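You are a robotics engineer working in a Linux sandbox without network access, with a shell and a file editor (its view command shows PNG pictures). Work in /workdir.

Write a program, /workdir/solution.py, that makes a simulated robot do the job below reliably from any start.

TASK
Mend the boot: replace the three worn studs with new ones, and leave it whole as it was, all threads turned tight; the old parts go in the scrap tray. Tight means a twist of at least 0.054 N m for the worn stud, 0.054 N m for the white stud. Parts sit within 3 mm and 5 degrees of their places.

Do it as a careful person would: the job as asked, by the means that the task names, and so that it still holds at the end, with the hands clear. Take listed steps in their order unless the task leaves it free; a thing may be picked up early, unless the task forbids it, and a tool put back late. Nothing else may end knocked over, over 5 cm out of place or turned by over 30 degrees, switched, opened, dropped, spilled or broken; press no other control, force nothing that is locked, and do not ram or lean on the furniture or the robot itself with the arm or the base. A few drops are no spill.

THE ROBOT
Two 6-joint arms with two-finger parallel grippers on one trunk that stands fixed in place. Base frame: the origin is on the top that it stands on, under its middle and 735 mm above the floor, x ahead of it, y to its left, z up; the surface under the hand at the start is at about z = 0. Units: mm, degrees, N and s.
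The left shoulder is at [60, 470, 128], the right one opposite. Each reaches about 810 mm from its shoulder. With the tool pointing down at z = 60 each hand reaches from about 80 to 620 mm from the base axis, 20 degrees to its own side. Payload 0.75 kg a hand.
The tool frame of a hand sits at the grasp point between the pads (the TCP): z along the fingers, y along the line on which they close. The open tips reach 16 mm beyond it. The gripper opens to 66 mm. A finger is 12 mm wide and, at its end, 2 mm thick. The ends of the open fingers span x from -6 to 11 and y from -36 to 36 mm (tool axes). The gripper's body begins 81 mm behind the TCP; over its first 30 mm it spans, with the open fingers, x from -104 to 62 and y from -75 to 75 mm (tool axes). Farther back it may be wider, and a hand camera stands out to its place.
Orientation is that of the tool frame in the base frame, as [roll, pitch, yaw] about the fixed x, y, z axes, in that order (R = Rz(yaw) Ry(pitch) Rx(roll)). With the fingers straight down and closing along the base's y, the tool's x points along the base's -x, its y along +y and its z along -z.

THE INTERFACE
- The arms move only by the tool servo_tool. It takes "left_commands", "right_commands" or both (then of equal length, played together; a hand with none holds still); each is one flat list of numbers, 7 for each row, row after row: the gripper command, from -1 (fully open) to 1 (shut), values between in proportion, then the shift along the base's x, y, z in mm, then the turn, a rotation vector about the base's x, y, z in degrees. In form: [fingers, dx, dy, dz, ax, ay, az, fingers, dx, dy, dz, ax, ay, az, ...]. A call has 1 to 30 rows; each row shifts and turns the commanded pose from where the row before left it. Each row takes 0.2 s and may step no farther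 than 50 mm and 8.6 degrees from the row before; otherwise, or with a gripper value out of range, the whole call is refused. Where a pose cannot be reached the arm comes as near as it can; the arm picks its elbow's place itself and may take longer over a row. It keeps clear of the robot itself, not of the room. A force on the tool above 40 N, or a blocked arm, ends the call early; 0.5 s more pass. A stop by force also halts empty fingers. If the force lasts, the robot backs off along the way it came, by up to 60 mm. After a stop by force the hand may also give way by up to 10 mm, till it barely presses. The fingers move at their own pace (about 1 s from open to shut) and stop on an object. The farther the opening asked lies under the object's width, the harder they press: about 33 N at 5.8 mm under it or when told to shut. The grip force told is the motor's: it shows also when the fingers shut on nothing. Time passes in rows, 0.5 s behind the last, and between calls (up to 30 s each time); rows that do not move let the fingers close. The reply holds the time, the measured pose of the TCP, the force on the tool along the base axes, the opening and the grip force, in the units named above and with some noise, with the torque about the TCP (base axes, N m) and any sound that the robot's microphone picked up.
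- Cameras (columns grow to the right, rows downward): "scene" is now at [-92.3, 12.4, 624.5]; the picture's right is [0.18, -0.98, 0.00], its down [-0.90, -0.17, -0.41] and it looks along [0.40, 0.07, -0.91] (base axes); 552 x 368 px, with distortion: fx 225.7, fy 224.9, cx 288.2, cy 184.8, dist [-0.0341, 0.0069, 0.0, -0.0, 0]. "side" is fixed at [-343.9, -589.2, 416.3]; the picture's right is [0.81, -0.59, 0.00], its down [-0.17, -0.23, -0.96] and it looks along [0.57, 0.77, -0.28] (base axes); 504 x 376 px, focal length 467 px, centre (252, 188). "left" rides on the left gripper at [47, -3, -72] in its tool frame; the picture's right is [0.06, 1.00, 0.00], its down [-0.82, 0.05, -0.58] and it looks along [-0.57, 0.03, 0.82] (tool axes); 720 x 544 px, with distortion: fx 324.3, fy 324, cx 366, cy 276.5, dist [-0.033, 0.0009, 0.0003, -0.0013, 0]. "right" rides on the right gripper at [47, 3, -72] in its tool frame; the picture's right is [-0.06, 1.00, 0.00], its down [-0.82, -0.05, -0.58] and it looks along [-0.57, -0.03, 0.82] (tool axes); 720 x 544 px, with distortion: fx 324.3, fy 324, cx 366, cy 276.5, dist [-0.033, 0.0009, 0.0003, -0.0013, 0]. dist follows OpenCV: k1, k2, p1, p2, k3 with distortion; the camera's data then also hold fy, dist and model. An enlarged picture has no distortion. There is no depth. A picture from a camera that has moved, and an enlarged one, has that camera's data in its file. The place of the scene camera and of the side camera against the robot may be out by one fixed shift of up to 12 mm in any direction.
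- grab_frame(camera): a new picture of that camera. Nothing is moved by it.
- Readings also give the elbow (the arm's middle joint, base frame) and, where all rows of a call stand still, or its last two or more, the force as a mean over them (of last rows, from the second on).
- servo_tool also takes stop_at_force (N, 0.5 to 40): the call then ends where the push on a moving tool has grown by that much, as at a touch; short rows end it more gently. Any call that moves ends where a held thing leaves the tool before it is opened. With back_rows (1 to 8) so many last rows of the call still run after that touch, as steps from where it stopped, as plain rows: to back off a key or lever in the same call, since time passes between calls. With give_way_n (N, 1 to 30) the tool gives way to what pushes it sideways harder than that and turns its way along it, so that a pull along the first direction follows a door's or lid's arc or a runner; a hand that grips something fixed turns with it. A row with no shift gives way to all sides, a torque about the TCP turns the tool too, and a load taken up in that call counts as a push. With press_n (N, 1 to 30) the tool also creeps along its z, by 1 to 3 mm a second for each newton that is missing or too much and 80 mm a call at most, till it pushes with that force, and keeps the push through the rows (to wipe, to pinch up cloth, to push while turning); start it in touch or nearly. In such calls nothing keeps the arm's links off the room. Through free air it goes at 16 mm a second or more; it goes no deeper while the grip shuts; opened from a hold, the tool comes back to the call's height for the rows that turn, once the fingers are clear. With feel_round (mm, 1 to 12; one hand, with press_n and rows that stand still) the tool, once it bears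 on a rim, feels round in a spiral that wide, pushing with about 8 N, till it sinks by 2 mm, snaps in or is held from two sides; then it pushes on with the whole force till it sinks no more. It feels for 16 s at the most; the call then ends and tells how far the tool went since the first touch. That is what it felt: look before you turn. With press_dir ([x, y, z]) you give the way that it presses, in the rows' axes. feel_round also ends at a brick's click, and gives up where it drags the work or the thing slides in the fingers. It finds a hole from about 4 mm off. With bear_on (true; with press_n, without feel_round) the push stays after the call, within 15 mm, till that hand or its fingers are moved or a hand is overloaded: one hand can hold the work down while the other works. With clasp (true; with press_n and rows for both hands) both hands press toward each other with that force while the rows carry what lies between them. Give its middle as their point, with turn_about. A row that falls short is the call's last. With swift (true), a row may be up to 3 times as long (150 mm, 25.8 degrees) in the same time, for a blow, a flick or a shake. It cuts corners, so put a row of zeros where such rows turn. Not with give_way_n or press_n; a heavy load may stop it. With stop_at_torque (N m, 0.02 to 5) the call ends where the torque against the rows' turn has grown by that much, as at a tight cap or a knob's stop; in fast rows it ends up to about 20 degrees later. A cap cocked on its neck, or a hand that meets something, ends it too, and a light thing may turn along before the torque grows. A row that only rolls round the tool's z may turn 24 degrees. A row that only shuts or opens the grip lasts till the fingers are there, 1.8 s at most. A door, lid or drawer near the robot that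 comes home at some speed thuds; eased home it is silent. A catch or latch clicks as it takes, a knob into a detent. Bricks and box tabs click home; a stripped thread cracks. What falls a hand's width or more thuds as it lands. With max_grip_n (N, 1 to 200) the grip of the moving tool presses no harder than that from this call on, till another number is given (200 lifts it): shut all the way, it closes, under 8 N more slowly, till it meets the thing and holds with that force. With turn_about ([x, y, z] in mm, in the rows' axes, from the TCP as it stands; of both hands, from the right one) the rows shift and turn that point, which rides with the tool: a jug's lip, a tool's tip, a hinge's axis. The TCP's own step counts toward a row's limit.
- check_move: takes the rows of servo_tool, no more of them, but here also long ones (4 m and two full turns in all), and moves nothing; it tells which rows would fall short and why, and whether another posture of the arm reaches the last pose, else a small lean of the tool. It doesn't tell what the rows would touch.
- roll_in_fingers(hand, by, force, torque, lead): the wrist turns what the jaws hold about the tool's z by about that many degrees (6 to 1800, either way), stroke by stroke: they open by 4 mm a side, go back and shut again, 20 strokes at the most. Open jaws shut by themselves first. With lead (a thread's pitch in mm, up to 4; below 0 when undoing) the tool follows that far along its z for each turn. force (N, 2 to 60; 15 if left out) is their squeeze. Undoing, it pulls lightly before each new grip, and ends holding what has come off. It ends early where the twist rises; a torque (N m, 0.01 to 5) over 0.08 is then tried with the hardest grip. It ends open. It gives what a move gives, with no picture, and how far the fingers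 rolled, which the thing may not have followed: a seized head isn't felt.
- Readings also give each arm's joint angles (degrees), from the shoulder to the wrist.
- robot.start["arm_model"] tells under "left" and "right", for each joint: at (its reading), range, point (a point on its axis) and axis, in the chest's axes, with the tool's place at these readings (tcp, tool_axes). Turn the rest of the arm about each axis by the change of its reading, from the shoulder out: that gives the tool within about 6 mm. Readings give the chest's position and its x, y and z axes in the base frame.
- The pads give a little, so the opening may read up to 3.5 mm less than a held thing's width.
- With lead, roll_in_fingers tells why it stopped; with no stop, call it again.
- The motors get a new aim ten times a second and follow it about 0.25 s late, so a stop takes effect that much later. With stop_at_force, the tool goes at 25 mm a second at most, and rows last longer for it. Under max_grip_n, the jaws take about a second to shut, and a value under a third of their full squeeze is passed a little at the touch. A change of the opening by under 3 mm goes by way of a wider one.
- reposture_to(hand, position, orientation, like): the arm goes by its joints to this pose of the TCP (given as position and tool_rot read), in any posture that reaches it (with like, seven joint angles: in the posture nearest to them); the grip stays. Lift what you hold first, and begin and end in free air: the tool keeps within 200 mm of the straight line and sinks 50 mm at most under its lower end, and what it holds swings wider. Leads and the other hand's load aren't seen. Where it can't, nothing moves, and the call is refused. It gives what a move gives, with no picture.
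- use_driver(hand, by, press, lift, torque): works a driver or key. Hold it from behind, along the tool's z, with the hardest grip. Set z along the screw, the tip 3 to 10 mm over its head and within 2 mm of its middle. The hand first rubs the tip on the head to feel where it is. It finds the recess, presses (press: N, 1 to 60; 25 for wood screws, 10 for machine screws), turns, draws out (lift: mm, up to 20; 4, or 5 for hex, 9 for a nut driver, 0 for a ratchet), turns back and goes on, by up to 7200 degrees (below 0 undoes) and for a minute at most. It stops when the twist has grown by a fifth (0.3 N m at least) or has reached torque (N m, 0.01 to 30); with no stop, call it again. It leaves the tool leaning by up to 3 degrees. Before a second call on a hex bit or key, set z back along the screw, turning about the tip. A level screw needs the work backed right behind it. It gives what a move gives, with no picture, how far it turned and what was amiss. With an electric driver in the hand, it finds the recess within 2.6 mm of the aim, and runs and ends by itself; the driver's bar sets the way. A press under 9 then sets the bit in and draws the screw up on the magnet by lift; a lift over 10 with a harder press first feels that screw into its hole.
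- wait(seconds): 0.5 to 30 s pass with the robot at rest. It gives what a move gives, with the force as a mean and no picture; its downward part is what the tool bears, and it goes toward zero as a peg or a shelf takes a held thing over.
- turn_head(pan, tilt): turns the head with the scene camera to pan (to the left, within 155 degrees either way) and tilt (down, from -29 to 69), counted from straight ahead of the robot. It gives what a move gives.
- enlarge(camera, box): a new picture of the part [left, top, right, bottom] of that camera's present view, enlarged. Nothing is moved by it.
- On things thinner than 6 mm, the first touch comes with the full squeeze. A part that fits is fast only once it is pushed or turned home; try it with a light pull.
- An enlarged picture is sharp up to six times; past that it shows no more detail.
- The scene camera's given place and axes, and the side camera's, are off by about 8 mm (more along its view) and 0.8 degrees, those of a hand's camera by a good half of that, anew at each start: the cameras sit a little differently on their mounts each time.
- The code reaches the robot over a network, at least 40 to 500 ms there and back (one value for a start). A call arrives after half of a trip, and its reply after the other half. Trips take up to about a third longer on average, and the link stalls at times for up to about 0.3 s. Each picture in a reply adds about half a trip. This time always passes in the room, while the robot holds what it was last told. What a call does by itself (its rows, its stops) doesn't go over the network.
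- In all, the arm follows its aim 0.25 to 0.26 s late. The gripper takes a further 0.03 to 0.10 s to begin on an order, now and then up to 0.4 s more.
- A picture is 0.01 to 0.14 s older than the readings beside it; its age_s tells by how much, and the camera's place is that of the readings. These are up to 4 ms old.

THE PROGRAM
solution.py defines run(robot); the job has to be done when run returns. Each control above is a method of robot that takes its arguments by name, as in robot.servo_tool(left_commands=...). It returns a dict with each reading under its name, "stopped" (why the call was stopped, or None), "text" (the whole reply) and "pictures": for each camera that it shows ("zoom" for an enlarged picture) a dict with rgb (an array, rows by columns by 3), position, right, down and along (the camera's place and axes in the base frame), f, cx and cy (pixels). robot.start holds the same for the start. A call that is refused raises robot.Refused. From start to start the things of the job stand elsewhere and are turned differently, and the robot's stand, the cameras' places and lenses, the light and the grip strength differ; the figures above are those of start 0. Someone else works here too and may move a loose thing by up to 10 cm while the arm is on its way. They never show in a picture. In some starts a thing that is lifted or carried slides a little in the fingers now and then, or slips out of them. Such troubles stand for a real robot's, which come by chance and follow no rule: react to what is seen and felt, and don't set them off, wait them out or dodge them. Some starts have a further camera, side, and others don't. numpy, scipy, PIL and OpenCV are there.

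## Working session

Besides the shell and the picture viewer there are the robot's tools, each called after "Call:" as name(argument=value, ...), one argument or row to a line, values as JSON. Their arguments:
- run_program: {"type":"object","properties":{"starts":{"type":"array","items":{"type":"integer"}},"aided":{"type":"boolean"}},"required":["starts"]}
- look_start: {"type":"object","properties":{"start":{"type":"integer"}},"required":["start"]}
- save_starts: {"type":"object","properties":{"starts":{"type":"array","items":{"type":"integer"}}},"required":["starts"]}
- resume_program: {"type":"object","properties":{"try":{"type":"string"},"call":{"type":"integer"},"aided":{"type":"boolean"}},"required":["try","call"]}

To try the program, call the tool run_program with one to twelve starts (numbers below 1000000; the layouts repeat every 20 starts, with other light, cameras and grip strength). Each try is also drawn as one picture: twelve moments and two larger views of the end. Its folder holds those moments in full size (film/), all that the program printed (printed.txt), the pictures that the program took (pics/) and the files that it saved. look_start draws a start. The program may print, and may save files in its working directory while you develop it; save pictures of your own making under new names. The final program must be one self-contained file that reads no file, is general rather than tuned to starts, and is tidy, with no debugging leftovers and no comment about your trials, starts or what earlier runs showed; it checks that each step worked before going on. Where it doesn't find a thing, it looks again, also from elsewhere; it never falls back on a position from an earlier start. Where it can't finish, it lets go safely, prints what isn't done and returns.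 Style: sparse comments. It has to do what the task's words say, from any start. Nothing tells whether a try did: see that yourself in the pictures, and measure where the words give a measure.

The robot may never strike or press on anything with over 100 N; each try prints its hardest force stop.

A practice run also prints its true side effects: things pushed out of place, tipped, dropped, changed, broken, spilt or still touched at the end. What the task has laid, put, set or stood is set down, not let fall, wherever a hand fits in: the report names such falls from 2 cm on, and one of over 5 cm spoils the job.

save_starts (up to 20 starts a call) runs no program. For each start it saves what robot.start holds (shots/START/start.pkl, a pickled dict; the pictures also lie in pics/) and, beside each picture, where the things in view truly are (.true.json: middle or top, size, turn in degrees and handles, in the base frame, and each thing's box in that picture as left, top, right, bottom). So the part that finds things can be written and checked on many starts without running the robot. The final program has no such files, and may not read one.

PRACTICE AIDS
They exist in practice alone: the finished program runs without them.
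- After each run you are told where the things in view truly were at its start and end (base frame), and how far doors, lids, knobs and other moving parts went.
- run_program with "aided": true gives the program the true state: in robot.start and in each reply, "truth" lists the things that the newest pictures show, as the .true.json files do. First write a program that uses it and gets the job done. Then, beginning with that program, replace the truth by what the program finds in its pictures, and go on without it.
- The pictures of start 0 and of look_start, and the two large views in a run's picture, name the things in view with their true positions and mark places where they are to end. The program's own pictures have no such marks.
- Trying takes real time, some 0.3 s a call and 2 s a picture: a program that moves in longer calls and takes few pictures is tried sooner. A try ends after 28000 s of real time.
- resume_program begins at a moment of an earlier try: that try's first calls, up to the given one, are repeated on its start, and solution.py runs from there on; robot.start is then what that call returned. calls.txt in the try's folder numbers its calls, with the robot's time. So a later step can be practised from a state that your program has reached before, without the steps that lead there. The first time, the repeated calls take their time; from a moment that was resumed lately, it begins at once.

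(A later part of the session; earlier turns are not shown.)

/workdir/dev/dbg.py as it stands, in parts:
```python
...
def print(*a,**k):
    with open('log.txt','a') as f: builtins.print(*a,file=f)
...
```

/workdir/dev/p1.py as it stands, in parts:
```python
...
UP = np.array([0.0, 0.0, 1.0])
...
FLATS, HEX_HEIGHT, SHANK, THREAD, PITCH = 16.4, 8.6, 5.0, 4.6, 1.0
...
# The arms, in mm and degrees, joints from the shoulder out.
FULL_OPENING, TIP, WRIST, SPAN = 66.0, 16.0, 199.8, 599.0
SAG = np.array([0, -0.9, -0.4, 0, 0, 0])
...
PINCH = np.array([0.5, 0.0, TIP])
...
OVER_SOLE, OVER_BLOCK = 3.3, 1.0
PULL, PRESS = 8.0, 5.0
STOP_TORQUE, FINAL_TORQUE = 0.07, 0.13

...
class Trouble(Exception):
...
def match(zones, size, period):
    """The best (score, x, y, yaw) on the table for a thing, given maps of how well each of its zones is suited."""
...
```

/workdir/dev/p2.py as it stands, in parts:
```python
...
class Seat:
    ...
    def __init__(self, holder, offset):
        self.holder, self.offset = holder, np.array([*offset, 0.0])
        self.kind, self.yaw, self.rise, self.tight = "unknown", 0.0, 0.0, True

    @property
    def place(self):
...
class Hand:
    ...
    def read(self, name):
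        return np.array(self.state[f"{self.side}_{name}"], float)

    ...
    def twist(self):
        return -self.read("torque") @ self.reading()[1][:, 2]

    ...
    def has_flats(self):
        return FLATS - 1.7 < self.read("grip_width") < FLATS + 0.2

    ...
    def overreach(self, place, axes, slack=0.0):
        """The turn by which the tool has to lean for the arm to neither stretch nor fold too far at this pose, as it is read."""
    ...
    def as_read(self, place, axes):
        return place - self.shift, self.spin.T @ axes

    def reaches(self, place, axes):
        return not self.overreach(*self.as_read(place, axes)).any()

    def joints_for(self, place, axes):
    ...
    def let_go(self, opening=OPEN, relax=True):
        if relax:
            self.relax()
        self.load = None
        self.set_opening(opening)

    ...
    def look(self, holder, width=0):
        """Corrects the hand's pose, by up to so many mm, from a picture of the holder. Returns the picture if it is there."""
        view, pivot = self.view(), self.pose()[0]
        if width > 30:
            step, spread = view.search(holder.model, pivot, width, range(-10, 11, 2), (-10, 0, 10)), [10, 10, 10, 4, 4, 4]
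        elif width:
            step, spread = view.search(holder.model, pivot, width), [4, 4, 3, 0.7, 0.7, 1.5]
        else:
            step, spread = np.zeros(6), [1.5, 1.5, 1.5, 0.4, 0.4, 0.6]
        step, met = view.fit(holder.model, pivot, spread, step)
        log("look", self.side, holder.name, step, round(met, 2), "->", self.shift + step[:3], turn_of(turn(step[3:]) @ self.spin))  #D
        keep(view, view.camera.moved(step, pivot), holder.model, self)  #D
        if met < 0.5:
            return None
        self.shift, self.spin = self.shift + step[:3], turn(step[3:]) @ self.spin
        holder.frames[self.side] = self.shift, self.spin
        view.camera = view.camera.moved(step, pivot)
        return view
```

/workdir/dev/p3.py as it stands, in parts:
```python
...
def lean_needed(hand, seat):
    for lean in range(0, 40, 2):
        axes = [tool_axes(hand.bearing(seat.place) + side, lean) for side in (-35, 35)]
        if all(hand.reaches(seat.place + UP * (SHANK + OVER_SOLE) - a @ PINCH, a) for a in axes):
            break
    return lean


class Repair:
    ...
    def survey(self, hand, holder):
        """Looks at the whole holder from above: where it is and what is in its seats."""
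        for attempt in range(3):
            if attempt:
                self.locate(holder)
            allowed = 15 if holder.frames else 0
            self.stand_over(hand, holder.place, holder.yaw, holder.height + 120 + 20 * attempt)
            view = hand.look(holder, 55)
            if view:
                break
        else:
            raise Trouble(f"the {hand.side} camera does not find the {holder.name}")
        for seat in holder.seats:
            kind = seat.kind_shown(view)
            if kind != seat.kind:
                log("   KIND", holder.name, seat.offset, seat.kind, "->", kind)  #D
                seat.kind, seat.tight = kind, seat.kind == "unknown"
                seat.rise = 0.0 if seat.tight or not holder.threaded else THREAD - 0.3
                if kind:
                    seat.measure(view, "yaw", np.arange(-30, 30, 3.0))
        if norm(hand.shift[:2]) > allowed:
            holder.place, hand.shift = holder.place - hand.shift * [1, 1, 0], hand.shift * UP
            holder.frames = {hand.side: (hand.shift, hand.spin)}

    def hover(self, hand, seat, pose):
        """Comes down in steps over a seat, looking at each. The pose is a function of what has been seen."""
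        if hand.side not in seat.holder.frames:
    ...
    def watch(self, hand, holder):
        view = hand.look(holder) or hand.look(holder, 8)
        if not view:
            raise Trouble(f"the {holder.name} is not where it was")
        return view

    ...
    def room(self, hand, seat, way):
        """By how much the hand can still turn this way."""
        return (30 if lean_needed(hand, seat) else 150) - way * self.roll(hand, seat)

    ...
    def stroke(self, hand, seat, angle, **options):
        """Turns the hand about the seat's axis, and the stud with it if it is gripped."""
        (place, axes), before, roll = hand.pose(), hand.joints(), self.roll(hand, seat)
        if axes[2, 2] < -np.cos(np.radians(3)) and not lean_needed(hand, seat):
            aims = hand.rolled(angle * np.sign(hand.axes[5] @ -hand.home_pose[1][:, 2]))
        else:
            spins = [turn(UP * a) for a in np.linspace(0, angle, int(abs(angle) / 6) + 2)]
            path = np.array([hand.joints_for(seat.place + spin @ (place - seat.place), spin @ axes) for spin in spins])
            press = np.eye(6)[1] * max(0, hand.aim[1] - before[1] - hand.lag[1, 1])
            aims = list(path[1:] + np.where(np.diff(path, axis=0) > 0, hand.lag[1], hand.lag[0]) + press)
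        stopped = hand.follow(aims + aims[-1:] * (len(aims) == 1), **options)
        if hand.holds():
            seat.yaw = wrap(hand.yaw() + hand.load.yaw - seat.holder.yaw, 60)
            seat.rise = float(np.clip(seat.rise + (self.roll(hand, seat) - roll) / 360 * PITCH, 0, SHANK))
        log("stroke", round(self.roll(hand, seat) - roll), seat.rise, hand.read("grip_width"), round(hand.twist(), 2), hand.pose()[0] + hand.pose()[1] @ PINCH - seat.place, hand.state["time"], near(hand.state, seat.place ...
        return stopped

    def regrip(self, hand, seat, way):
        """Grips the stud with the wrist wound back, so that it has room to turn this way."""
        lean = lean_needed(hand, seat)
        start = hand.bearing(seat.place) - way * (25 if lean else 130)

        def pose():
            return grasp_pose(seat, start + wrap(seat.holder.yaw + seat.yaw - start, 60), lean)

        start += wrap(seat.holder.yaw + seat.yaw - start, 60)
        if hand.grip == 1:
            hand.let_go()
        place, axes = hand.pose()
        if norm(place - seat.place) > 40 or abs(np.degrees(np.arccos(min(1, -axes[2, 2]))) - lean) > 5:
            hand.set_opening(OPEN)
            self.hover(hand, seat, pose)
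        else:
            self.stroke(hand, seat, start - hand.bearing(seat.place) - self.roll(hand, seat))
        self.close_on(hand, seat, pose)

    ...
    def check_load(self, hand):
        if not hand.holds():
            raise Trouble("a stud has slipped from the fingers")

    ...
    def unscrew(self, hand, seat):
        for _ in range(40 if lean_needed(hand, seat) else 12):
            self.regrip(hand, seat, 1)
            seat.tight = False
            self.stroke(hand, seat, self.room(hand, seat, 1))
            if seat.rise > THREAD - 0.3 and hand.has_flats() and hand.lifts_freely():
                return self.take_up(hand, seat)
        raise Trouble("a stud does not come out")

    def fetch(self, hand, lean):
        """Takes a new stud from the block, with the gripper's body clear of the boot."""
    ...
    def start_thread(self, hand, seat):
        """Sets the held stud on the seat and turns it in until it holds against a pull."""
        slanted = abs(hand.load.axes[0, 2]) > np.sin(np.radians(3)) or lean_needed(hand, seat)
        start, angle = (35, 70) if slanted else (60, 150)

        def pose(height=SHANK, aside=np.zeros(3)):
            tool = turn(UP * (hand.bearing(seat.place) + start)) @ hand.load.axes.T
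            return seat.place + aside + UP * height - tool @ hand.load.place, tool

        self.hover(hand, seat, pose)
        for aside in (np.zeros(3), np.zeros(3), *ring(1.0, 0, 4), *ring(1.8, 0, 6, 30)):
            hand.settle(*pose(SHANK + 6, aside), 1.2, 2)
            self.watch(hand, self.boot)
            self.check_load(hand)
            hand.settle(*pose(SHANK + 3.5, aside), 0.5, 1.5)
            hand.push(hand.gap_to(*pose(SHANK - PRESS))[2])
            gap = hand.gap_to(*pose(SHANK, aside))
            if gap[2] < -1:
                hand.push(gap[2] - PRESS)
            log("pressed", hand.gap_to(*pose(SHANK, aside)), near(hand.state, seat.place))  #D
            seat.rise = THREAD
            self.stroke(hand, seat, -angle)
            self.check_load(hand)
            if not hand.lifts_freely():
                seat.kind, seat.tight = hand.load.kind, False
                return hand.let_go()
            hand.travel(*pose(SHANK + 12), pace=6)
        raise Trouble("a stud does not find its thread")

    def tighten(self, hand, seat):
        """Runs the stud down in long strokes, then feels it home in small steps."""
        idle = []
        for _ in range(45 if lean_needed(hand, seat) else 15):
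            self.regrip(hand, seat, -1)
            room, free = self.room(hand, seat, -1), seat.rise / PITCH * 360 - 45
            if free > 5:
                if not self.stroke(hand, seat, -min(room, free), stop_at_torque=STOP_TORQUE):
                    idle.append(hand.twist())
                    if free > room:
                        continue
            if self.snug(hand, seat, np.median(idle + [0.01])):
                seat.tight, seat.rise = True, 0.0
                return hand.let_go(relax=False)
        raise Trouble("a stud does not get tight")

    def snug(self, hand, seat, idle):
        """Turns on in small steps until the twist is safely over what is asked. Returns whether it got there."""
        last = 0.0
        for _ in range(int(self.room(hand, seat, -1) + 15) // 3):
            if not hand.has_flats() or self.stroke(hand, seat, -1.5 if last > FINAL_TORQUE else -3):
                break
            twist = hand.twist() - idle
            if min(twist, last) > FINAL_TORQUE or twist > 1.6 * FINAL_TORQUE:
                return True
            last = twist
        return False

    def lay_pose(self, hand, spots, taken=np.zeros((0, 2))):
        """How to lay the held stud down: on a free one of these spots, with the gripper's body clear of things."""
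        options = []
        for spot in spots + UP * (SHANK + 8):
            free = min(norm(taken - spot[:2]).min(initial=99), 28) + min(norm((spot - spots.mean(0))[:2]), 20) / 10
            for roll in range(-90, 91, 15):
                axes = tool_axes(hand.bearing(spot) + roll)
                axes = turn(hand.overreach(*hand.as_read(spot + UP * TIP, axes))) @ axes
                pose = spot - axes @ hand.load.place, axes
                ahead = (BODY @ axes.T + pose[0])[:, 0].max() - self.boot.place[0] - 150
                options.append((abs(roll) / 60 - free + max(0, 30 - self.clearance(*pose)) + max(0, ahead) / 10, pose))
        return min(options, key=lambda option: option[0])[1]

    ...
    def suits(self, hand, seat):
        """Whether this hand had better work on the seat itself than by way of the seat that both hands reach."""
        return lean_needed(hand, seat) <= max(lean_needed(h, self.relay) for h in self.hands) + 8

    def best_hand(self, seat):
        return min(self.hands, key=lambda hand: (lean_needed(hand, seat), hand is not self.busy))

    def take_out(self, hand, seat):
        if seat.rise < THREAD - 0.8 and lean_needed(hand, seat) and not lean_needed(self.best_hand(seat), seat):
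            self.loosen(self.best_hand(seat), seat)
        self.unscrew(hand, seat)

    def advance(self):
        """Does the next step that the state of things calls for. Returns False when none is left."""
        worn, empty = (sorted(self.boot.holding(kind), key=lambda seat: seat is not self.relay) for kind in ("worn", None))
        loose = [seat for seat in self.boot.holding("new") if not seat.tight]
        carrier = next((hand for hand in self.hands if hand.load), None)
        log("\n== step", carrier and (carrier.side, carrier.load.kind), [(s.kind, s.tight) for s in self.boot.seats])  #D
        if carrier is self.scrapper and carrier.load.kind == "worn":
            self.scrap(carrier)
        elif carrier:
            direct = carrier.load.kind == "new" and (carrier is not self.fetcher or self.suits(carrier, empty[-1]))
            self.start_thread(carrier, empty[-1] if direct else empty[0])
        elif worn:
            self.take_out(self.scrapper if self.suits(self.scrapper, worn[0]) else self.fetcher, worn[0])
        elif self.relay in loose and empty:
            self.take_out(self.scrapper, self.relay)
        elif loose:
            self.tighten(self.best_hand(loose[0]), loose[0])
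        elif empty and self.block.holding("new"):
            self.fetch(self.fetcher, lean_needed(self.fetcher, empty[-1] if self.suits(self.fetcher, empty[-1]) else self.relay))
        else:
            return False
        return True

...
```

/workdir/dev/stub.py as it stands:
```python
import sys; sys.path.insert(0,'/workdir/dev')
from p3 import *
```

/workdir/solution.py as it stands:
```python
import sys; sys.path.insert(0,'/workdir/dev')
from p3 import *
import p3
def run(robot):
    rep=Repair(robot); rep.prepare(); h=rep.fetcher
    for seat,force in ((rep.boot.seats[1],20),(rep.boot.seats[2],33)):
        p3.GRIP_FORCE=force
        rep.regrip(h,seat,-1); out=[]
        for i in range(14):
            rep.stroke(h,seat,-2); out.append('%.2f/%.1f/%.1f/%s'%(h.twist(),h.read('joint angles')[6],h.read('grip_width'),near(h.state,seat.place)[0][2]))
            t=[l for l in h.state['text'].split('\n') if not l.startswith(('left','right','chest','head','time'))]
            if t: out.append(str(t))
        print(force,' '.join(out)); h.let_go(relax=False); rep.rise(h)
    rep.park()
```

```bash
cd /workdir/runs; sed -n 150,215p 030_start136/log.txt | grep -E "stroke|push|HELD|closed|==" | cut -c1-200; echo; for d in 030_start1*; do echo $d; grep HELD $d/log.txt | sed 's/np.float64//' | awk '{print $2,$4,$6,$7}' | tr '\n' ';'; echo; done
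```

```text
closed 15.3 19.5 [ 0.2  -0.57 -3.13 -0.16 -0.46 -0.12] 25.78 4.57 [('worn ', [336.0, -39.0, 142.0], 116.0, 0)]
stroke 62 4.74 15.3 -0.03 [-0.93  0.38  8.72] 217.2 [('worn ', [336.0, -39.0, 142.0], 178.0, 0)]
      HELD 218.4 w 15.3 slide,tilt (np.float64(1.4), 0) [330.43 -35.44 165.47]
   push 8.0 6.9 15.3
   push 8.0 8.2 15.3
== step ('left', 'worn') [('worn', True), ('new', True), ('new', True), (None, False), ('worn', True), ('new', True)]
      HELD 225.8 w 15.3 slide,tilt (np.float64(1.1), 9) [288.03 262.16 203.37]
      HELD 234.6 w 15.3 slide,tilt (np.float64(3.4), 10) [287.63 267.46  46.67]
   push -9.7 -5.4 15.3
== step None [('worn', True), ('new', True), ('new', True), (None, False), ('worn', True), ('new', True)]
closed 15.3 19.4 [ 0.09  0.01 -0.24  0.01  0.18 -0.01] 0.0 0.0 [('worn ', [284.0, -98.0, 137.0], -90.0, 0)]
stroke 274 0.76 15.3 -0.01 [ 0.12 -0.15  4.04] 266.4 [('worn ', [284.0, -98.0, 138.0], -176.0, 0)]
stroke -300 0.76 29.3 -0.01 [-0.21 -0.46  3.94] 271.9 [('worn ', [284.0, -98.0, 138.0], -176.0, 0)]
closed 15.3 19.7 [-0.13  0.92 -0.91  0.09  0.26  0.06] -25.67 0.76 [('worn ', [284.0, -98.0, 138.0], -176.0, 0)]
stroke 300 1.6 15.3 0.01 [-0.27 -0.76  5.21] 277.1 [('worn ', [284.0, -98.0, 139.0], 124.0, 0)]
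stroke -300 1.6 29.3 0.03 [-0.82 -1.17  4.61] 282.7 [('worn ', [284.0, -98.0, 139.0], 124.0, 0)]
closed 15.3 20.5 [-0.02  0.01  0.84  0.06  0.12  0.05] -25.82 1.6 [('worn ', [284.0, -98.0, 139.0], 124.0, 0)]
stroke 300 2.43 15.3 -0.0 [ 0.55 -0.42  3.16] 291.0 [('worn ', [284.0, -98.0, 140.0], 64.0, 0)]
stroke -300 2.43 29.3 0.05 [ 0.11 -0.62  3.06] 296.5 [('worn ', [284.0, -98.0, 140.0], 64.0, 0)]

030_start109
124.8 15.4 ((-0.1), 1);142.6 15.4 ((0.0), 5);296.2 15.4 ((-1.7), 1);302.6 15.4 ((0.0), 5);398.9 15.4 ((0.3), 1);448.9 15.4 ((0.1), 1);456.0 15.4 ((2.0), 6);461.0 15.4 ((1.4), 2);509.9 15.4 ((0.7), 0);648.7 15.4 ((0.4), 0);652.9 15.4 ((-2.2), 1);661.3 15.4 ((-0.4), 0);780.1 15.5 ((-0.2), 0);788.3 15.5 ((1.1), 6);793.8 15.5 ((1.5), 1);
030_start116
197.4 15.5 ((1.8), 0);203.8 15.5 ((1.1), 11);212.9 15.5 ((1.9), 15);214.6 15.5 ((1.6), 11);309.7 15.5 ((0.2), 2);401.3 15.5 ((1.2), 0);408.4 15.5 ((1.0), 10);508.7 15.5 ((0.4), 1);564.0 15.5 ((-0.1), 1);568.4 15.5 ((2.9), 1);572.1 15.5 ((5.1), 5);577.0 15.5 ((2.3), 1);590.3 15.5 ((0.4), 0);731.8 15.6 ((0.1), 1);736.2 15.6 ((-3.3), 0);744.9 15.6 ((-0.4), 1);874.6 15.5 ((-0.4), 1);883.0 15.5 ((1.9), 1);895.3 15.5 ((-0.2), 0);
030_start129
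142.3 15.4 ((-0.2), 2);162.0 15.4 ((-0.4), 6);336.9 15.4 ((-1.4), 1);344.1 15.4 ((2.1), 7);450.9 15.4 ((-0.5), 1);508.2 15.4 ((-1.0), 1);515.6 15.4 ((0.5), 8);520.7 15.4 ((2.0), 3);568.0 15.4 ((0.1), 1);709.8 15.4 ((-0.1), 0);714.1 15.4 ((2.0), 1);723.0 15.4 ((-0.3), 0);857.4 15.4 ((0.1), 0);865.8 15.4 ((2.9), 5);870.9 15.4 ((2.0), 1);
030_start136
181.0 15.5 ((5.7), 0);182.5 0.0 ((22.2), 0);184.3 0.0 ((24.3), 0);218.4 15.3 ((1.4), 0);225.8 15.3 ((1.1), 9);234.6 15.3 ((3.4), 10);327.8 15.4 ((-0.3), 2);348.7 15.4 ((-2.2), 1);405.4 15.3 ((0.8), 1);408.7 15.3 ((0.1), 5);420.1 15.3 ((0.7), 10);520.2 15.3 ((-0.5), 0);569.9 15.3 ((-0.0), 1);577.9 15.3 ((2.3), 6);583.0 15.3 ((0.1), 3);609.0 15.3 ((-1.9), 0);748.8 15.4 ((-0.1), 1);753.1 15.4 ((-2.8), 1);762.5 15.4 ((0.6), 1);896.7 15.3 ((0.4), 1);
030_start149
132.6 15.2 ((-0.0), 1);149.7 15.2 ((0.1), 5);320.2 15.5 ((-0.3), 1);324.4 15.5 ((-0.3), 5);423.4 15.2 ((0.1), 2);475.1 15.5 ((0.3), 1);476.9 15.2 ((0.4), 0);482.1 15.2 ((1.1), 8);487.0 15.2 ((1.4), 4);492.0 15.5 ((1.7), 0);556.1 15.2 ((-0.1), 1);573.3 15.5 ((-1.1), 0);688.9 15.5 ((-0.2), 0);838.8 15.2 ((-0.0), 0);846.8 15.2 ((0.7), 5);852.1 15.2 ((0.7), 1);855.5 15.5 ((-0.1), 0);857.0 15.2 ((-0.3), 0);858.6 15.2 ((1.8), 1);
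030_start169
179.7 15.2 ((0.2), 0);196.8 15.2 ((1.0), 4);412.8 15.2 ((-1.3), 2);419.0 15.2 ((-0.3), 6);510.0 15.2 ((-0.1), 2);564.1 15.2 ((0.3), 1);571.2 15.2 ((0.7), 6);576.0 15.2 ((1.5), 2);619.5 15.2 ((1.0), 0);634.8 15.2 ((-1.0), 0);760.6 15.2 ((-0.4), 1);891.8 15.2 ((-0.1), 0);899.4 15.2 ((1.3), 5);904.3 15.2 ((1.7), 0);
```

```bash
cd /workdir/dev; mkdir -p bak2; cp p1.py p2.py p3.py bak2/; python3 - <<'E'
def sub(fn,pairs):
    s=open(fn).read()
    for a,b in pairs:
        assert s.count(a)==1,(fn,a,s.count(a))
        s=s.replace(a,b)
    open(fn,'w').write(s)
sub('p1.py',[("66.0, 16.0, 199.8, 599.0","66.0, 16.0, 199.8, 597.0"),
("STOP_TORQUE, FINAL_TORQUE = 0.07, 0.13","STOP_TORQUE, FINAL_TORQUE, WEDGED = 0.07, 0.13, 0.4")])
sub('p2.py',[("""        self.kind, self.yaw, self.rise, self.tight = "unknown", 0.0, 0.0, True
""","""        self.kind, self.yaw, self.rise, self.tight = "unknown", 0.0, 0.0, True
        self.lean = {}  # by how much each hand has to lean to work here
"""),
("""    def reaches(self, place, axes):
        return not self.overreach(*self.as_read(place, axes)).any()
""","""    def reaches(self, place, axes, margin=0.0):
        return not self.overreach(*self.as_read(place, axes), -margin).any()
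"""),
("        if met < 0.5:\n            return None","        if met < (0.5 if width else 0.35):\n            return None"),
])
sub('p3.py',[("if all(hand.reaches(seat.place + UP * (SHANK + OVER_SOLE) - a @ PINCH, a) for a in axes):","if all(hand.reaches(seat.place + UP * (SHANK + OVER_SOLE) - a @ PINCH, a, 7) for a in axes):"),
("""            holder.frames = {hand.side: (hand.shift, hand.spin)}
""","""            holder.frames = {hand.side: (hand.shift, hand.spin)}
        for seat in holder.seats:
            seat.lean[hand] = lean_needed(hand, seat)
"""),
("(30 if lean_needed(hand, seat) else 150)","(30 if seat.lean[hand] else 150)"),
("and not lean_needed(hand, seat):\n            aims","and not seat.lean[hand]:\n            aims"),
("        lean = lean_needed(hand, seat)\n","        lean = seat.lean[hand]\n"),
("range(40 if lean_needed(hand, seat) else 12)","range(40 if seat.lean[hand] else 12)"),
("np.sin(np.radians(3)) or lean_needed(hand, seat)","np.sin(np.radians(3)) or seat.lean[hand]"),
("""            self.watch(hand, self.boot)
            self.check_load(hand)""","""            hand.look(self.boot)
            self.check_load(hand)"""),
("lean_needed(hand, seat) <= max(lean_needed(h, self.relay) for h in self.hands) + 8","seat.lean[hand] <= max(self.relay.lean.values()) + 10"),
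("(lean_needed(hand, seat), hand is not self.busy)","(seat.lean[hand], hand is not self.busy)"),
("and lean_needed(hand, seat) and not lean_needed(self.best_hand(seat), seat):","and seat.lean[hand] and not seat.lean[self.best_hand(seat)]:"),
("self.fetch(self.fetcher, lean_needed(self.fetcher, empty[-1] if self.suits(self.fetcher, empty[-1]) else self.relay))","self.fetch(self.fetcher, (empty[-1] if self.suits(self.fetcher, empty[-1]) else self.relay).lean[self.fetcher])"),
])
s=open('p3.py').read()
a=s.index("    def tighten("); b=s.index("    def lay_pose(")
s=s[:a]+'''    def tighten(self, hand, seat):
        """Runs the stud down in long strokes, then feels it home in small steps."""
        idle = []
        for _ in range(45 if seat.lean[hand] else 15):
            self.regrip(hand, seat, -1)
            wedged = hand.read("grip_width") + WEDGED
            room, free = self.room(hand, seat, -1), seat.rise / PITCH * 360 - 45
            if free > 5 and not self.stroke(hand, seat, -min(room, free), stop_at_torque=STOP_TORQUE):
                idle.append(hand.twist())
            if hand.read("grip_width") > wedged:
                seat.rise = 0.0
            elif (free < room or self.room(hand, seat, -1) > 30) and self.snug(hand, seat, np.median(idle + [0.01]), wedged):
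                seat.tight, seat.rise = True, 0.0
                return hand.let_go(relax=False)
        raise Trouble("a stud does not get tight")

    def snug(self, hand, seat, idle, wedged):
        """Turns on until the stud stands: it then wedges the jaws apart, at a twist safely over what is asked."""
        most = 0.0
        for _ in range(int(self.room(hand, seat, -1) + 15) // 3):
            if not hand.has_flats() or self.stroke(hand, seat, -3):
                break
            most = max(most, hand.twist() - idle)
            if hand.read("grip_width") > wedged:
                return most > FINAL_TORQUE
        return False

'''+s[b:]
open('p3.py','w').write(s)
E
grep -n lean_needed p3.py; cp stub.py ../solution.py
```

```text
13:def lean_needed(hand, seat):
130:            seat.lean[hand] = lean_needed(hand, seat)
```

```bash
cd /workdir/dev; python3 - <<'E'
s=open('p3.py').read()
s=s.replace('''                idle.append(hand.twist())
            if hand.read("grip_width") > wedged:
                seat.rise = 0.0
            elif (free < room or self.room(hand, seat, -1) > 30) and self.snug(''','''                idle.append(hand.twist())
                if free > room:
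                    continue
            if hand.read("grip_width") > wedged:
                seat.rise = 0.0
            elif self.snug(''')
open('p3.py','w').write(s)
E
cat > summ.py <<'E'
import re,glob,sys
for f in sorted(glob.glob(f'/workdir/runs/{sys.argv[1]}_*/log.txt')):
    seq=[]; t=open(f).read(); name=f.split('/')[-2]
    att=[int(x) for x in re.findall(r'settled (\d+)',t)]
    print(name,'settles',len(att),'mean %.2f'%(sum(att)/len(att)),'>=5:',sum(a>=5 for a in att),'unsettled',t.count('unsettled'),'stops',t.count('STOP'),'pressed',t.count('pressed'),'closed',t.count('closed'),'minmet',sorted(float(x) for x in re.findall(r'\] ([\d.]+) ->',t))[:3])
    for l in t.split('\n')+['== step']:
        m=re.match(r'stroke (-?\d+) ([\d.]+) ([\d.]+) (-?[\d.]+) \[(.*?)\] [\d.]+ \[(.*)\]',l)
        if m and -5<=int(m[1])<=0:
            y=re.findall(r'\], (-?[\d.]+), ',m[6]); seq.append((m[3],float(m[2]),float(m[4]),m[5].split()[2],y[0] if y else ''))
        elif l.startswith('== step') and seq:
            if len(sys.argv)>2: print('    ',len(seq),'rise',seq[0][1],'z',seq[-1][3],' '.join(f'{s[2]:.2f}/{s[0]}({s[4][:-2]})' for s in seq[-6:]))
            seq=[]
        if 'STOP' in l or ' > ' in l: print('   ',l[:200])
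E
```

```text
(no output)
```

Call:
run_program(
  starts=[189,209,229,156,176,131,151,122,127,138,115,112],
  aided=true,
)

```text
start 189: the program ran to its end; ended at 978 s after 619 calls; force stops 0; side effects: none; picture: runs/035_start189/film.png
truly, at the start (base frame, mm): white stud middle [297.0, -161.0, 31.0], turned -90.0 degrees; white stud middle [336.0, -48.0, 140.0], turned -90.0 degrees; white stud middle [278.0, 10.0, 140.0], turned -90.0 degrees; white stud middle [297.0, -208.0, 31.0], turned -90.0 degrees; white stud middle [297.0, -255.0, 31.0], turned -90.0 degrees; white stud middle [328.0, 140.0, 140.0], turned -90.0 degrees; worn stud middle [284.0, -48.0, 137.0], turned -90.0 degrees; worn stud middle [336.0, 10.0, 137.0], turned -90.0 degrees; worn stud middle [285.0, 140.0, 137.0], turned -90.0 degrees; scrap tray top [307.0, 287.0, 12.0], turned -87.0 degrees; boot stand middle [307.0, 42.0, 71.0], turned -90.0 degrees; stud block middle [297.0, -208.0, 16.0], turned -90.0 degrees; scrap tray middle [307.0, 287.0, 19.0], turned -87.0 degrees; red work board middle [307.0, 42.0, 4.0], turned -90.0 degrees; stud leaflet middle [587.0, 139.0, 133.0], turned -101.0 degrees
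truly, at the end (base frame, mm): white stud middle [335.0, 11.0, 140.0], turned -168.0 degrees; white stud middle [335.0, -47.0, 140.0], turned -90.0 degrees; white stud middle [277.0, 11.0, 140.0], turned -90.0 degrees; white stud middle [283.0, -47.0, 140.0], turned 173.0 degrees; white stud middle [284.0, 141.0, 140.0], turned -124.0 degrees; white stud middle [327.0, 141.0, 140.0], turned -90.0 degrees; worn stud middle [325.0, 282.0, 20.0], turned 154.0 degrees; worn stud middle [288.0, 310.0, 20.0], turned 111.0 degrees; worn stud middle [317.0, 307.0, 21.0], turned 113.0 degrees; scrap tray top [307.0, 287.0, 12.0], turned -87.0 degrees; scrap tray middle [307.0, 287.0, 19.0], turned -87.0 degrees; stud block middle [297.0, -209.0, 16.0], turned -90.0 degrees; boot stand middle [306.0, 43.0, 71.0], turned -90.0 degrees
Done: three new studs are tight, the worn ones lie in the tray.

start 209: the program ran to its end; ended at 992 s after 603 calls; force stops 0; side effects: none; picture: runs/035_start209/film.png
truly, at the start (base frame, mm): white stud middle [297.0, -161.0, 31.0], turned -90.0 degrees; white stud middle [336.0, -48.0, 140.0], turned -90.0 degrees; white stud middle [278.0, 10.0, 140.0], turned -90.0 degrees; white stud middle [297.0, -208.0, 31.0], turned -90.0 degrees; white stud middle [297.0, -255.0, 31.0], turned -90.0 degrees; white stud middle [328.0, 140.0, 140.0], turned -90.0 degrees; worn stud middle [284.0, -48.0, 137.0], turned -90.0 degrees; worn stud middle [336.0, 10.0, 137.0], turned -90.0 degrees; worn stud middle [285.0, 140.0, 137.0], turned -90.0 degrees; scrap tray top [307.0, 287.0, 12.0], turned -87.0 degrees; boot stand middle [307.0, 42.0, 71.0], turned -90.0 degrees; stud block middle [297.0, -208.0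, 16.0], turned -90.0 degrees; red work board middle [307.0, 42.0, 4.0], turned -90.0 degrees; scrap tray middle [307.0, 287.0, 19.0], turned -87.0 degrees; stud leaflet middle [587.0, 139.0, 133.0], turned -101.0 degrees
truly, at the end (base frame, mm): white stud middle [335.0, 10.0, 140.0], turned -150.0 degrees; white stud middle [335.0, -48.0, 140.0], turned -90.0 degrees; white stud middle [277.0, 11.0, 140.0], turned -90.0 degrees; white stud middle [283.0, -47.0, 140.0], turned 172.0 degrees; white stud middle [285.0, 141.0, 140.0], turned -125.0 degrees; white stud middle [328.0, 141.0, 140.0], turned -90.0 degrees; worn stud middle [326.0, 296.0, 20.0], turned 169.0 degrees; worn stud middle [293.0, 307.0, 21.0], turned 112.0 degrees; worn stud middle [303.0, 272.0, 20.0], turned -156.0 degrees; scrap tray top [307.0, 287.0, 12.0], turned -87.0 degrees; scrap tray middle [307.0, 287.0, 19.0], turned -87.0 degrees; stud block middle [297.0, -208.0, 16.0], turned -90.0 degrees; boot stand middle [306.0, 43.0, 71.0], turned -90.0 degrees
Done: three new studs are tight, the worn ones lie in the tray.

start 229: the program ran to its end; ended at 1004 s after 621 calls; force stops 1, the hardest at 40 N; side effects: none; picture: runs/035_start229/film.png
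truly, at the start (base frame, mm): white stud middle [297.0, -161.0, 31.0], turned -90.0 degrees; white stud middle [336.0, -48.0, 140.0], turned -90.0 degrees; white stud middle [278.0, 10.0, 140.0], turned -90.0 degrees; white stud middle [297.0, -208.0, 31.0], turned -90.0 degrees; white stud middle [297.0, -255.0, 31.0], turned -90.0 degrees; white stud middle [328.0, 140.0, 140.0], turned -90.0 degrees; worn stud middle [284.0, -48.0, 137.0], turned -90.0 degrees; worn stud middle [336.0, 10.0, 137.0], turned -90.0 degrees; worn stud middle [285.0, 140.0, 137.0], turned -90.0 degrees; scrap tray top [307.0, 287.0, 12.0], turned -87.0 degrees; boot stand middle [307.0, 42.0, 71.0], turned -90.0 degrees; stud block middle [297.0, -208.0, 16.0], turned -90.0 degrees; red work board middle [307.0, 42.0, 4.0], turned -90.0 degrees; scrap tray middle [307.0, 287.0, 19.0], turned -87.0 degrees; stud leaflet middle [587.0, 139.0, 133.0], turned -101.0 degrees
truly, at the end (base frame, mm): white stud middle [336.0, 10.0, 140.0], turned -166.0 degrees; white stud middle [336.0, -48.0, 140.0], turned -90.0 degrees; white stud middle [278.0, 10.0, 140.0], turned -90.0 degrees; white stud middle [284.0, -48.0, 140.0], turned 174.0 degrees; white stud middle [285.0, 140.0, 140.0], turned -125.0 degrees; white stud middle [328.0, 140.0, 140.0], turned -90.0 degrees; worn stud middle [323.0, 281.0, 20.0], turned 153.0 degrees; worn stud middle [291.0, 314.0, 20.0], turned 114.0 degrees; worn stud middle [315.0, 306.0, 21.0], turned 114.0 degrees; scrap tray top [307.0, 287.0, 12.0], turned -87.0 degrees; scrap tray middle [307.0, 287.0, 19.0], turned -87.0 degrees; stud block middle [297.0, -208.0, 16.0], turned -90.0 degrees; boot stand middle [307.0, 42.0, 71.0], turned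 -90.0 degrees
Trouble: the right arm was stopped in row 4 (right hand): the force on the tool passed its limit at 40 N (the readings are from after the stop); the commanded pose is now the measured one
Done: three new studs are tight, the worn ones lie in the tray.

start 156: the program ran to its end; ended at 942 s after 606 calls; force stops 0; side effects: none; picture: runs/035_start156/film.png
truly, at the start (base frame, mm): white stud middle [297.0, -211.0, 31.0], turned -90.0 degrees; white stud middle [336.0, -98.0, 140.0], turned -90.0 degrees; white stud middle [278.0, -40.0, 140.0], turned -90.0 degrees; white stud middle [297.0, -258.0, 31.0], turned -90.0 degrees; white stud middle [297.0, -305.0, 31.0], turned -90.0 degrees; white stud middle [328.0, 90.0, 140.0], turned -90.0 degrees; worn stud middle [284.0, -98.0, 137.0], turned -90.0 degrees; worn stud middle [336.0, -40.0, 137.0], turned -90.0 degrees; worn stud middle [285.0, 90.0, 137.0], turned -90.0 degrees; scrap tray top [307.0, 237.0, 12.0], turned -87.0 degrees; boot stand middle [307.0, -8.0, 71.0], turned -90.0 degrees; stud block middle [297.0, -258.0, 16.0], turned -90.0 degrees; red work board middle [307.0, -8.0, 4.0], turned -90.0 degrees; scrap tray middle [307.0, 237.0, 19.0], turned -87.0 degrees; stud leaflet middle [572.0, 80.0, 133.0], turned -91.0 degrees
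truly, at the end (base frame, mm): white stud middle [334.0, -40.0, 140.0], turned -121.0 degrees; white stud middle [335.0, -98.0, 140.0], turned -90.0 degrees; white stud middle [276.0, -40.0, 140.0], turned -90.0 degrees; white stud middle [283.0, 90.0, 140.0], turned 86.0 degrees; white stud middle [283.0, -98.0, 140.0], turned 118.0 degrees; white stud middle [326.0, 90.0, 140.0], turned -90.0 degrees; worn stud middle [320.0, 223.0, 20.0], turned 178.0 degrees; worn stud middle [299.0, 263.0, 20.0], turned 164.0 degrees; worn stud middle [295.0, 235.0, 21.0], turned 121.0 degrees; scrap tray top [307.0, 237.0, 12.0], turned -87.0 degrees; stud block middle [298.0, -258.0, 16.0], turned -90.0 degrees; scrap tray middle [307.0, 237.0, 19.0], turned -87.0 degrees
Done: three new studs are tight, the worn ones lie in the tray.

start 176: the program ran to its end; ended at 366 s after 218 calls; force stops 0; side effects: none; picture: runs/035_start176/film.png
truly, at the start (base frame, mm): white stud middle [297.0, -211.0, 31.0], turned -90.0 degrees; white stud middle [336.0, -98.0, 140.0], turned -90.0 degrees; white stud middle [278.0, -40.0, 140.0], turned -90.0 degrees; white stud middle [297.0, -258.0, 31.0], turned -90.0 degrees; white stud middle [297.0, -305.0, 31.0], turned -90.0 degrees; white stud middle [328.0, 90.0, 140.0], turned -90.0 degrees; worn stud middle [284.0, -98.0, 137.0], turned -90.0 degrees; worn stud middle [336.0, -40.0, 137.0], turned -90.0 degrees; worn stud middle [285.0, 90.0, 137.0], turned -90.0 degrees; scrap tray top [307.0, 237.0, 12.0], turned -87.0 degrees; boot stand middle [307.0, -8.0, 71.0], turned -90.0 degrees; stud block middle [297.0, -258.0, 16.0], turned -90.0 degrees; red work board middle [307.0, -8.0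, 4.0], turned -90.0 degrees; scrap tray middle [307.0, 237.0, 19.0], turned -87.0 degrees; stud leaflet middle [572.0, 80.0, 133.0], turned -91.0 degrees
truly, at the end (base frame, mm): white stud middle [297.0, -211.0, 31.0], turned -90.0 degrees; white stud middle [336.0, -98.0, 140.0], turned -90.0 degrees; white stud middle [278.0, -40.0, 140.0], turned -90.0 degrees; white stud middle [297.0, -258.0, 31.0], turned -90.0 degrees; white stud middle [297.0, -305.0, 31.0], turned -90.0 degrees; white stud middle [328.0, 90.0, 140.0], turned -90.0 degrees; worn stud middle [284.0, -98.0, 141.0], turned -56.0 degrees; worn stud middle [296.0, 263.0, 20.0], turned 165.0 degrees; worn stud middle [285.0, 90.0, 137.0], turned -90.0 degrees; scrap tray top [307.0, 237.0, 12.0], turned -87.0 degrees; stud block middle [297.0, -258.0, 16.0], turned -90.0 degrees; scrap tray middle [307.0, 237.0, 19.0], turned -87.0 degrees
Trouble: the boot is not where it was
Trouble: the boot is not where it was
Trouble: the boot is not where it was
Trouble: the boot is not where it was
Trouble: the boot is not where it was
Trouble: the boot is not where it was
Not done: 2 worn studs not in the tray; 3 seats without a tight new stud

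start 131: the program ran to its end; ended at 913 s after 578 calls; force stops 0; side effects: none; picture: runs/035_start131/film.png
truly, at the start (base frame, mm): white stud middle [147.0, -211.0, 31.0], turned -90.0 degrees; white stud middle [186.0, -98.0, 140.0], turned -90.0 degrees; white stud middle [128.0, -40.0, 140.0], turned -90.0 degrees; white stud middle [147.0, -258.0, 31.0], turned -90.0 degrees; white stud middle [147.0, -305.0, 31.0], turned -90.0 degrees; white stud middle [178.0, 90.0, 140.0], turned -90.0 degrees; worn stud middle [134.0, -98.0, 137.0], turned -90.0 degrees; worn stud middle [186.0, -40.0, 137.0], turned -90.0 degrees; worn stud middle [135.0, 90.0, 137.0], turned -90.0 degrees; scrap tray top [157.0, 237.0, 12.0], turned -87.0 degrees; stud block middle [147.0, -258.0, 16.0], turned -90.0 degrees; stud leaflet middle [483.0, -68.0, 133.0], turned -93.0 degrees; scrap tray middle [157.0, 237.0, 19.0], turned -87.0 degrees
truly, at the end (base frame, mm): white stud middle [185.0, -40.0, 140.0], turned -126.0 degrees; white stud middle [185.0, -98.0, 140.0], turned -90.0 degrees; white stud middle [127.0, -40.0, 140.0], turned -90.0 degrees; white stud middle [133.0, -98.0, 140.0], turned -165.0 degrees; white stud middle [134.0, 90.0, 140.0], turned 97.0 degrees; white stud middle [177.0, 90.0, 140.0], turned -90.0 degrees; worn stud middle [170.0, 229.0, 21.0], turned 166.0 degrees; worn stud middle [136.0, 266.0, 20.0], turned 110.0 degrees; worn stud middle [148.0, 241.0, 21.0], turned 101.0 degrees; scrap tray top [157.0, 237.0, 12.0], turned -87.0 degrees; stud block middle [148.0, -256.0, 16.0], turned -90.0 degrees; scrap tray middle [157.0, 237.0, 19.0], turned -87.0 degrees; stud leaflet middle [483.0, -68.0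, 133.0], turned -93.0 degrees
Done: three new studs are tight, the worn ones lie in the tray.

start 151: the program ran to its end; ended at 965 s after 559 calls; force stops 0; side effects: none; picture: runs/035_start151/film.png
truly, at the start (base frame, mm): white stud middle [147.0, -211.0, 31.0], turned -90.0 degrees; white stud middle [186.0, -98.0, 140.0], turned -90.0 degrees; white stud middle [128.0, -40.0, 140.0], turned -90.0 degrees; white stud middle [147.0, -258.0, 31.0], turned -90.0 degrees; white stud middle [147.0, -305.0, 31.0], turned -90.0 degrees; white stud middle [178.0, 90.0, 140.0], turned -90.0 degrees; worn stud middle [134.0, -98.0, 137.0], turned -90.0 degrees; worn stud middle [186.0, -40.0, 137.0], turned -90.0 degrees; worn stud middle [135.0, 90.0, 137.0], turned -90.0 degrees; scrap tray top [157.0, 237.0, 12.0], turned -87.0 degrees; stud leaflet middle [483.0, -68.0, 133.0], turned -93.0 degrees; stud block middle [147.0, -258.0, 16.0], turned -90.0 degrees; boot stand middle [157.0, -8.0, 71.0], turned -90.0 degrees; red work board middle [157.0, -8.0, 4.0], turned -90.0 degrees; scrap tray middle [157.0, 237.0, 19.0], turned -87.0 degrees
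truly, at the end (base frame, mm): white stud middle [185.0, -40.0, 140.0], turned -111.0 degrees; white stud middle [185.0, -98.0, 140.0], turned -90.0 degrees; white stud middle [127.0, -40.0, 140.0], turned -90.0 degrees; white stud middle [133.0, -98.0, 140.0], turned 134.0 degrees; white stud middle [135.0, 90.0, 140.0], turned 111.0 degrees; white stud middle [178.0, 90.0, 140.0], turned -90.0 degrees; worn stud middle [174.0, 230.0, 21.0], turned 166.0 degrees; worn stud middle [149.0, 262.0, 21.0], turned 88.0 degrees; worn stud middle [149.0, 230.0, 21.0], turned 116.0 degrees; scrap tray top [157.0, 237.0, 12.0], turned -87.0 degrees; stud block middle [147.0, -258.0, 16.0], turned -90.0 degrees; scrap tray middle [157.0, 237.0, 19.0], turned -87.0 degrees; stud leaflet middle [483.0, -68.0, 133.0], turned -93.0 degrees
Done: three new studs are tight, the worn ones lie in the tray.

start 122: the program ran to its end; ended at 889 s after 566 calls; force stops 0; side effects: none; picture: runs/035_start122/film.png
truly, at the start (base frame, mm): white stud middle [247.0, -161.0, 31.0], turned -90.0 degrees; white stud middle [286.0, -48.0, 140.0], turned -90.0 degrees; white stud middle [228.0, 10.0, 140.0], turned -90.0 degrees; white stud middle [247.0, -208.0, 31.0], turned -90.0 degrees; white stud middle [247.0, -255.0, 31.0], turned -90.0 degrees; white stud middle [278.0, 140.0, 140.0], turned -90.0 degrees; worn stud middle [234.0, -48.0, 137.0], turned -90.0 degrees; worn stud middle [286.0, 10.0, 137.0], turned -90.0 degrees; worn stud middle [235.0, 140.0, 137.0], turned -90.0 degrees; scrap tray top [257.0, 287.0, 12.0], turned -87.0 degrees; boot stand middle [257.0, 42.0, 71.0], turned -90.0 degrees; stud block middle [247.0, -208.0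, 16.0], turned -90.0 degrees; scrap tray middle [257.0, 287.0, 19.0], turned -87.0 degrees; red work board middle [257.0, 42.0, 4.0], turned -90.0 degrees; stud leaflet middle [534.0, -20.0, 133.0], turned -80.0 degrees
truly, at the end (base frame, mm): white stud middle [286.0, 10.0, 140.0], turned -115.0 degrees; white stud middle [286.0, -48.0, 140.0], turned -90.0 degrees; white stud middle [228.0, 10.0, 140.0], turned -90.0 degrees; white stud middle [234.0, -48.0, 140.0], turned -173.0 degrees; white stud middle [235.0, 140.0, 140.0], turned 168.0 degrees; white stud middle [278.0, 140.0, 140.0], turned -90.0 degrees; worn stud middle [270.0, 281.0, 21.0], turned 166.0 degrees; worn stud middle [242.0, 316.0, 21.0], turned 106.0 degrees; worn stud middle [244.0, 289.0, 21.0], turned 103.0 degrees; scrap tray top [257.0, 287.0, 12.0], turned -87.0 degrees; scrap tray middle [257.0, 287.0, 19.0], turned -87.0 degrees; stud block middle [247.0, -208.0, 16.0], turned -90.0 degrees; boot stand middle [257.0, 42.0, 71.0], turned -90.0 degrees
Done: three new studs are tight, the worn ones lie in the tray.

start 127: the program ran to its end; ended at 1179 s after 597 calls; force stops 0; side effects: none; picture: runs/035_start127/film.png
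truly, at the start (base frame, mm): white stud middle [247.0, -161.0, 31.0], turned -90.0 degrees; white stud middle [286.0, -48.0, 140.0], turned -90.0 degrees; white stud middle [228.0, 10.0, 140.0], turned -90.0 degrees; white stud middle [247.0, -208.0, 31.0], turned -90.0 degrees; white stud middle [247.0, -255.0, 31.0], turned -90.0 degrees; white stud middle [278.0, 140.0, 140.0], turned -90.0 degrees; worn stud middle [234.0, -48.0, 137.0], turned -90.0 degrees; worn stud middle [286.0, 10.0, 137.0], turned -90.0 degrees; worn stud middle [235.0, 140.0, 137.0], turned -90.0 degrees; scrap tray top [384.0, 110.0, 9.0], turned -76.0 degrees; boot stand middle [257.0, 42.0, 71.0], turned -90.0 degrees; stud block middle [247.0, -208.0, 16.0], turned -90.0 degrees; red work board middle [257.0, 42.0, 4.0], turned -90.0 degrees; scrap tray middle [385.0, 110.0, 16.0], turned -76.0 degrees; stud leaflet middle [567.0, 112.0, 133.0], turned -93.0 degrees
truly, at the end (base frame, mm): white stud middle [285.0, 10.0, 140.0], turned -121.0 degrees; white stud middle [285.0, -48.0, 140.0], turned -90.0 degrees; white stud middle [227.0, 10.0, 140.0], turned -90.0 degrees; white stud middle [233.0, -48.0, 140.0], turned 169.0 degrees; white stud middle [234.0, 140.0, 140.0], turned 169.0 degrees; white stud middle [277.0, 140.0, 140.0], turned -90.0 degrees; worn stud middle [407.0, 95.0, 15.0], turned -172.0 degrees; worn stud middle [396.0, 147.0, 16.0], turned 129.0 degrees; worn stud middle [411.0, 118.0, 15.0], turned 98.0 degrees; scrap tray top [384.0, 111.0, 9.0], turned -76.0 degrees; stud block middle [247.0, -208.0, 16.0], turned -90.0 degrees; scrap tray middle [385.0, 111.0, 16.0], turned -76.0 degrees; boot stand middle [256.0, 42.0, 71.0], turned -90.0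 degrees
Done: three new studs are tight, the worn ones lie in the tray.

start 138: the program ran to its end; ended at 1039 s after 586 calls; force stops 0; side effects: none; picture: runs/035_start138/film.png
truly, at the start (base frame, mm): white stud middle [247.0, -161.0, 31.0], turned -90.0 degrees; white stud middle [286.0, -48.0, 140.0], turned -90.0 degrees; white stud middle [228.0, 10.0, 140.0], turned -90.0 degrees; white stud middle [247.0, -208.0, 31.0], turned -90.0 degrees; white stud middle [247.0, -255.0, 31.0], turned -90.0 degrees; white stud middle [278.0, 140.0, 140.0], turned -90.0 degrees; worn stud middle [234.0, -48.0, 137.0], turned -90.0 degrees; worn stud middle [286.0, 10.0, 137.0], turned -90.0 degrees; worn stud middle [235.0, 140.0, 137.0], turned -90.0 degrees; scrap tray top [257.0, 287.0, 12.0], turned -87.0 degrees; boot stand middle [257.0, 42.0, 71.0], turned -90.0 degrees; stud block middle [247.0, -208.0, 16.0], turned -90.0 degrees; red work board middle [257.0, 42.0, 4.0], turned -90.0 degrees; scrap tray middle [257.0, 287.0, 19.0], turned -87.0 degrees; stud leaflet middle [555.0, 59.0, 133.0], turned -80.0 degrees
truly, at the end (base frame, mm): white stud middle [233.0, -47.0, 140.0], turned -119.0 degrees; white stud middle [285.0, -47.0, 140.0], turned -90.0 degrees; white stud middle [227.0, 11.0, 140.0], turned -90.0 degrees; white stud middle [285.0, 11.0, 140.0], turned 164.0 degrees; white stud middle [235.0, 141.0, 140.0], turned 167.0 degrees; white stud middle [278.0, 141.0, 140.0], turned -90.0 degrees; worn stud middle [241.0, 317.0, 20.0], turned 113.0 degrees; worn stud middle [271.0, 303.0, 21.0], turned 108.0 degrees; worn stud middle [245.0, 288.0, 21.0], turned 116.0 degrees; scrap tray top [257.0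, 287.0, 12.0], turned -87.0 degrees; scrap tray middle [257.0, 287.0, 19.0], turned -87.0 degrees; stud block middle [247.0, -208.0, 16.0], turned -90.0 degrees; boot stand middle [256.0, 43.0, 71.0], turned -90.0 degrees
Trouble: the right hand does not get to its place
Done: three new studs are tight, the worn ones lie in the tray.

start 115: the program ran to its end; ended at 1015 s after 526 calls; force stops 0; side effects: none; picture: runs/035_start115/film.png
truly, at the start (base frame, mm): white stud middle [197.0, -161.0, 31.0], turned -90.0 degrees; white stud middle [236.0, -48.0, 140.0], turned -90.0 degrees; white stud middle [178.0, 10.0, 140.0], turned -90.0 degrees; white stud middle [197.0, -208.0, 31.0], turned -90.0 degrees; white stud middle [197.0, -255.0, 31.0], turned -90.0 degrees; white stud middle [228.0, 140.0, 140.0], turned -90.0 degrees; worn stud middle [184.0, -48.0, 137.0], turned -90.0 degrees; worn stud middle [236.0, 10.0, 137.0], turned -90.0 degrees; worn stud middle [185.0, 140.0, 137.0], turned -90.0 degrees; scrap tray top [223.0, 236.0, 12.0], turned 178.0 degrees; boot stand middle [207.0, 42.0, 71.0], turned -90.0 degrees; scrap tray middle [223.0, 236.0, 19.0], turned 178.0 degrees; red work board middle [207.0, 42.0, 4.0], turned -90.0 degrees; stud block middle [197.0, -208.0, 16.0], turned -90.0 degrees; stud leaflet middle [493.0, 32.0, 133.0], turned -83.0 degrees
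truly, at the end (base frame, mm): white stud middle [235.0, 10.0, 140.0], turned -115.0 degrees; white stud middle [235.0, -48.0, 140.0], turned -90.0 degrees; white stud middle [177.0, 10.0, 140.0], turned -90.0 degrees; white stud middle [183.0, -48.0, 140.0], turned 129.0 degrees; white stud middle [185.0, 140.0, 140.0], turned 162.0 degrees; white stud middle [228.0, 140.0, 140.0], turned -90.0 degrees; worn stud middle [196.0, 253.0, 21.0], turned 107.0 degrees; worn stud middle [221.0, 244.0, 21.0], turned 21.0 degrees; worn stud middle [244.0, 256.0, 20.0], turned -169.0 degrees; scrap tray top [221.0, 235.0, 12.0], turned 178.0 degrees; scrap tray middle [221.0, 235.0, 19.0], turned 178.0 degrees; stud block middle [197.0, -208.0, 16.0], turned -90.0 degrees; boot stand middle [206.0, 42.0, 71.0], turned -90.0 degrees
Done: three new studs are tight, the worn ones lie in the tray.

start 112: the program ran to its end; ended at 879 s after 552 calls; force stops 0; side effects: none; picture: runs/035_start112/film.png
truly, at the start (base frame, mm): white stud middle [147.0, -161.0, 31.0], turned -90.0 degrees; white stud middle [186.0, -48.0, 140.0], turned -90.0 degrees; white stud middle [128.0, 10.0, 140.0], turned -90.0 degrees; white stud middle [147.0, -208.0, 31.0], turned -90.0 degrees; white stud middle [147.0, -255.0, 31.0], turned -90.0 degrees; white stud middle [178.0, 140.0, 140.0], turned -90.0 degrees; worn stud middle [134.0, -48.0, 137.0], turned -90.0 degrees; worn stud middle [186.0, 10.0, 137.0], turned -90.0 degrees; worn stud middle [135.0, 140.0, 137.0], turned -90.0 degrees; scrap tray top [157.0, 287.0, 12.0], turned -87.0 degrees; boot stand middle [157.0, 42.0, 71.0], turned -90.0 degrees; stud leaflet middle [428.0, 42.0,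 133.0], turned -103.0 degrees; stud block middle [147.0, -208.0, 16.0], turned -90.0 degrees; red work board middle [157.0, 42.0, 4.0], turned -90.0 degrees; scrap tray middle [157.0, 287.0, 19.0], turned -87.0 degrees
truly, at the end (base frame, mm): white stud middle [185.0, 10.0, 140.0], turned -127.0 degrees; white stud middle [185.0, -48.0, 140.0], turned -90.0 degrees; white stud middle [127.0, 10.0, 140.0], turned -90.0 degrees; white stud middle [133.0, -48.0, 140.0], turned -166.0 degrees; white stud middle [135.0, 140.0, 140.0], turned 156.0 degrees; white stud middle [178.0, 140.0, 140.0], turned -90.0 degrees; worn stud middle [146.0, 289.0, 20.0], turned -179.0 degrees; worn stud middle [168.0, 307.0, 20.0], turned 96.0 degrees; worn stud middle [169.0, 273.0, 21.0], turned 103.0 degrees; scrap tray top [157.0, 287.0, 12.0], turned -87.0 degrees; scrap tray middle [157.0, 287.0, 19.0], turned -87.0 degrees; stud block middle [147.0, -208.0, 16.0], turned -90.0 degrees; stud leaflet middle [428.0, 42.0, 133.0], turned -103.0 degrees
Done: three new studs are tight, the worn ones lie in the tray.
```

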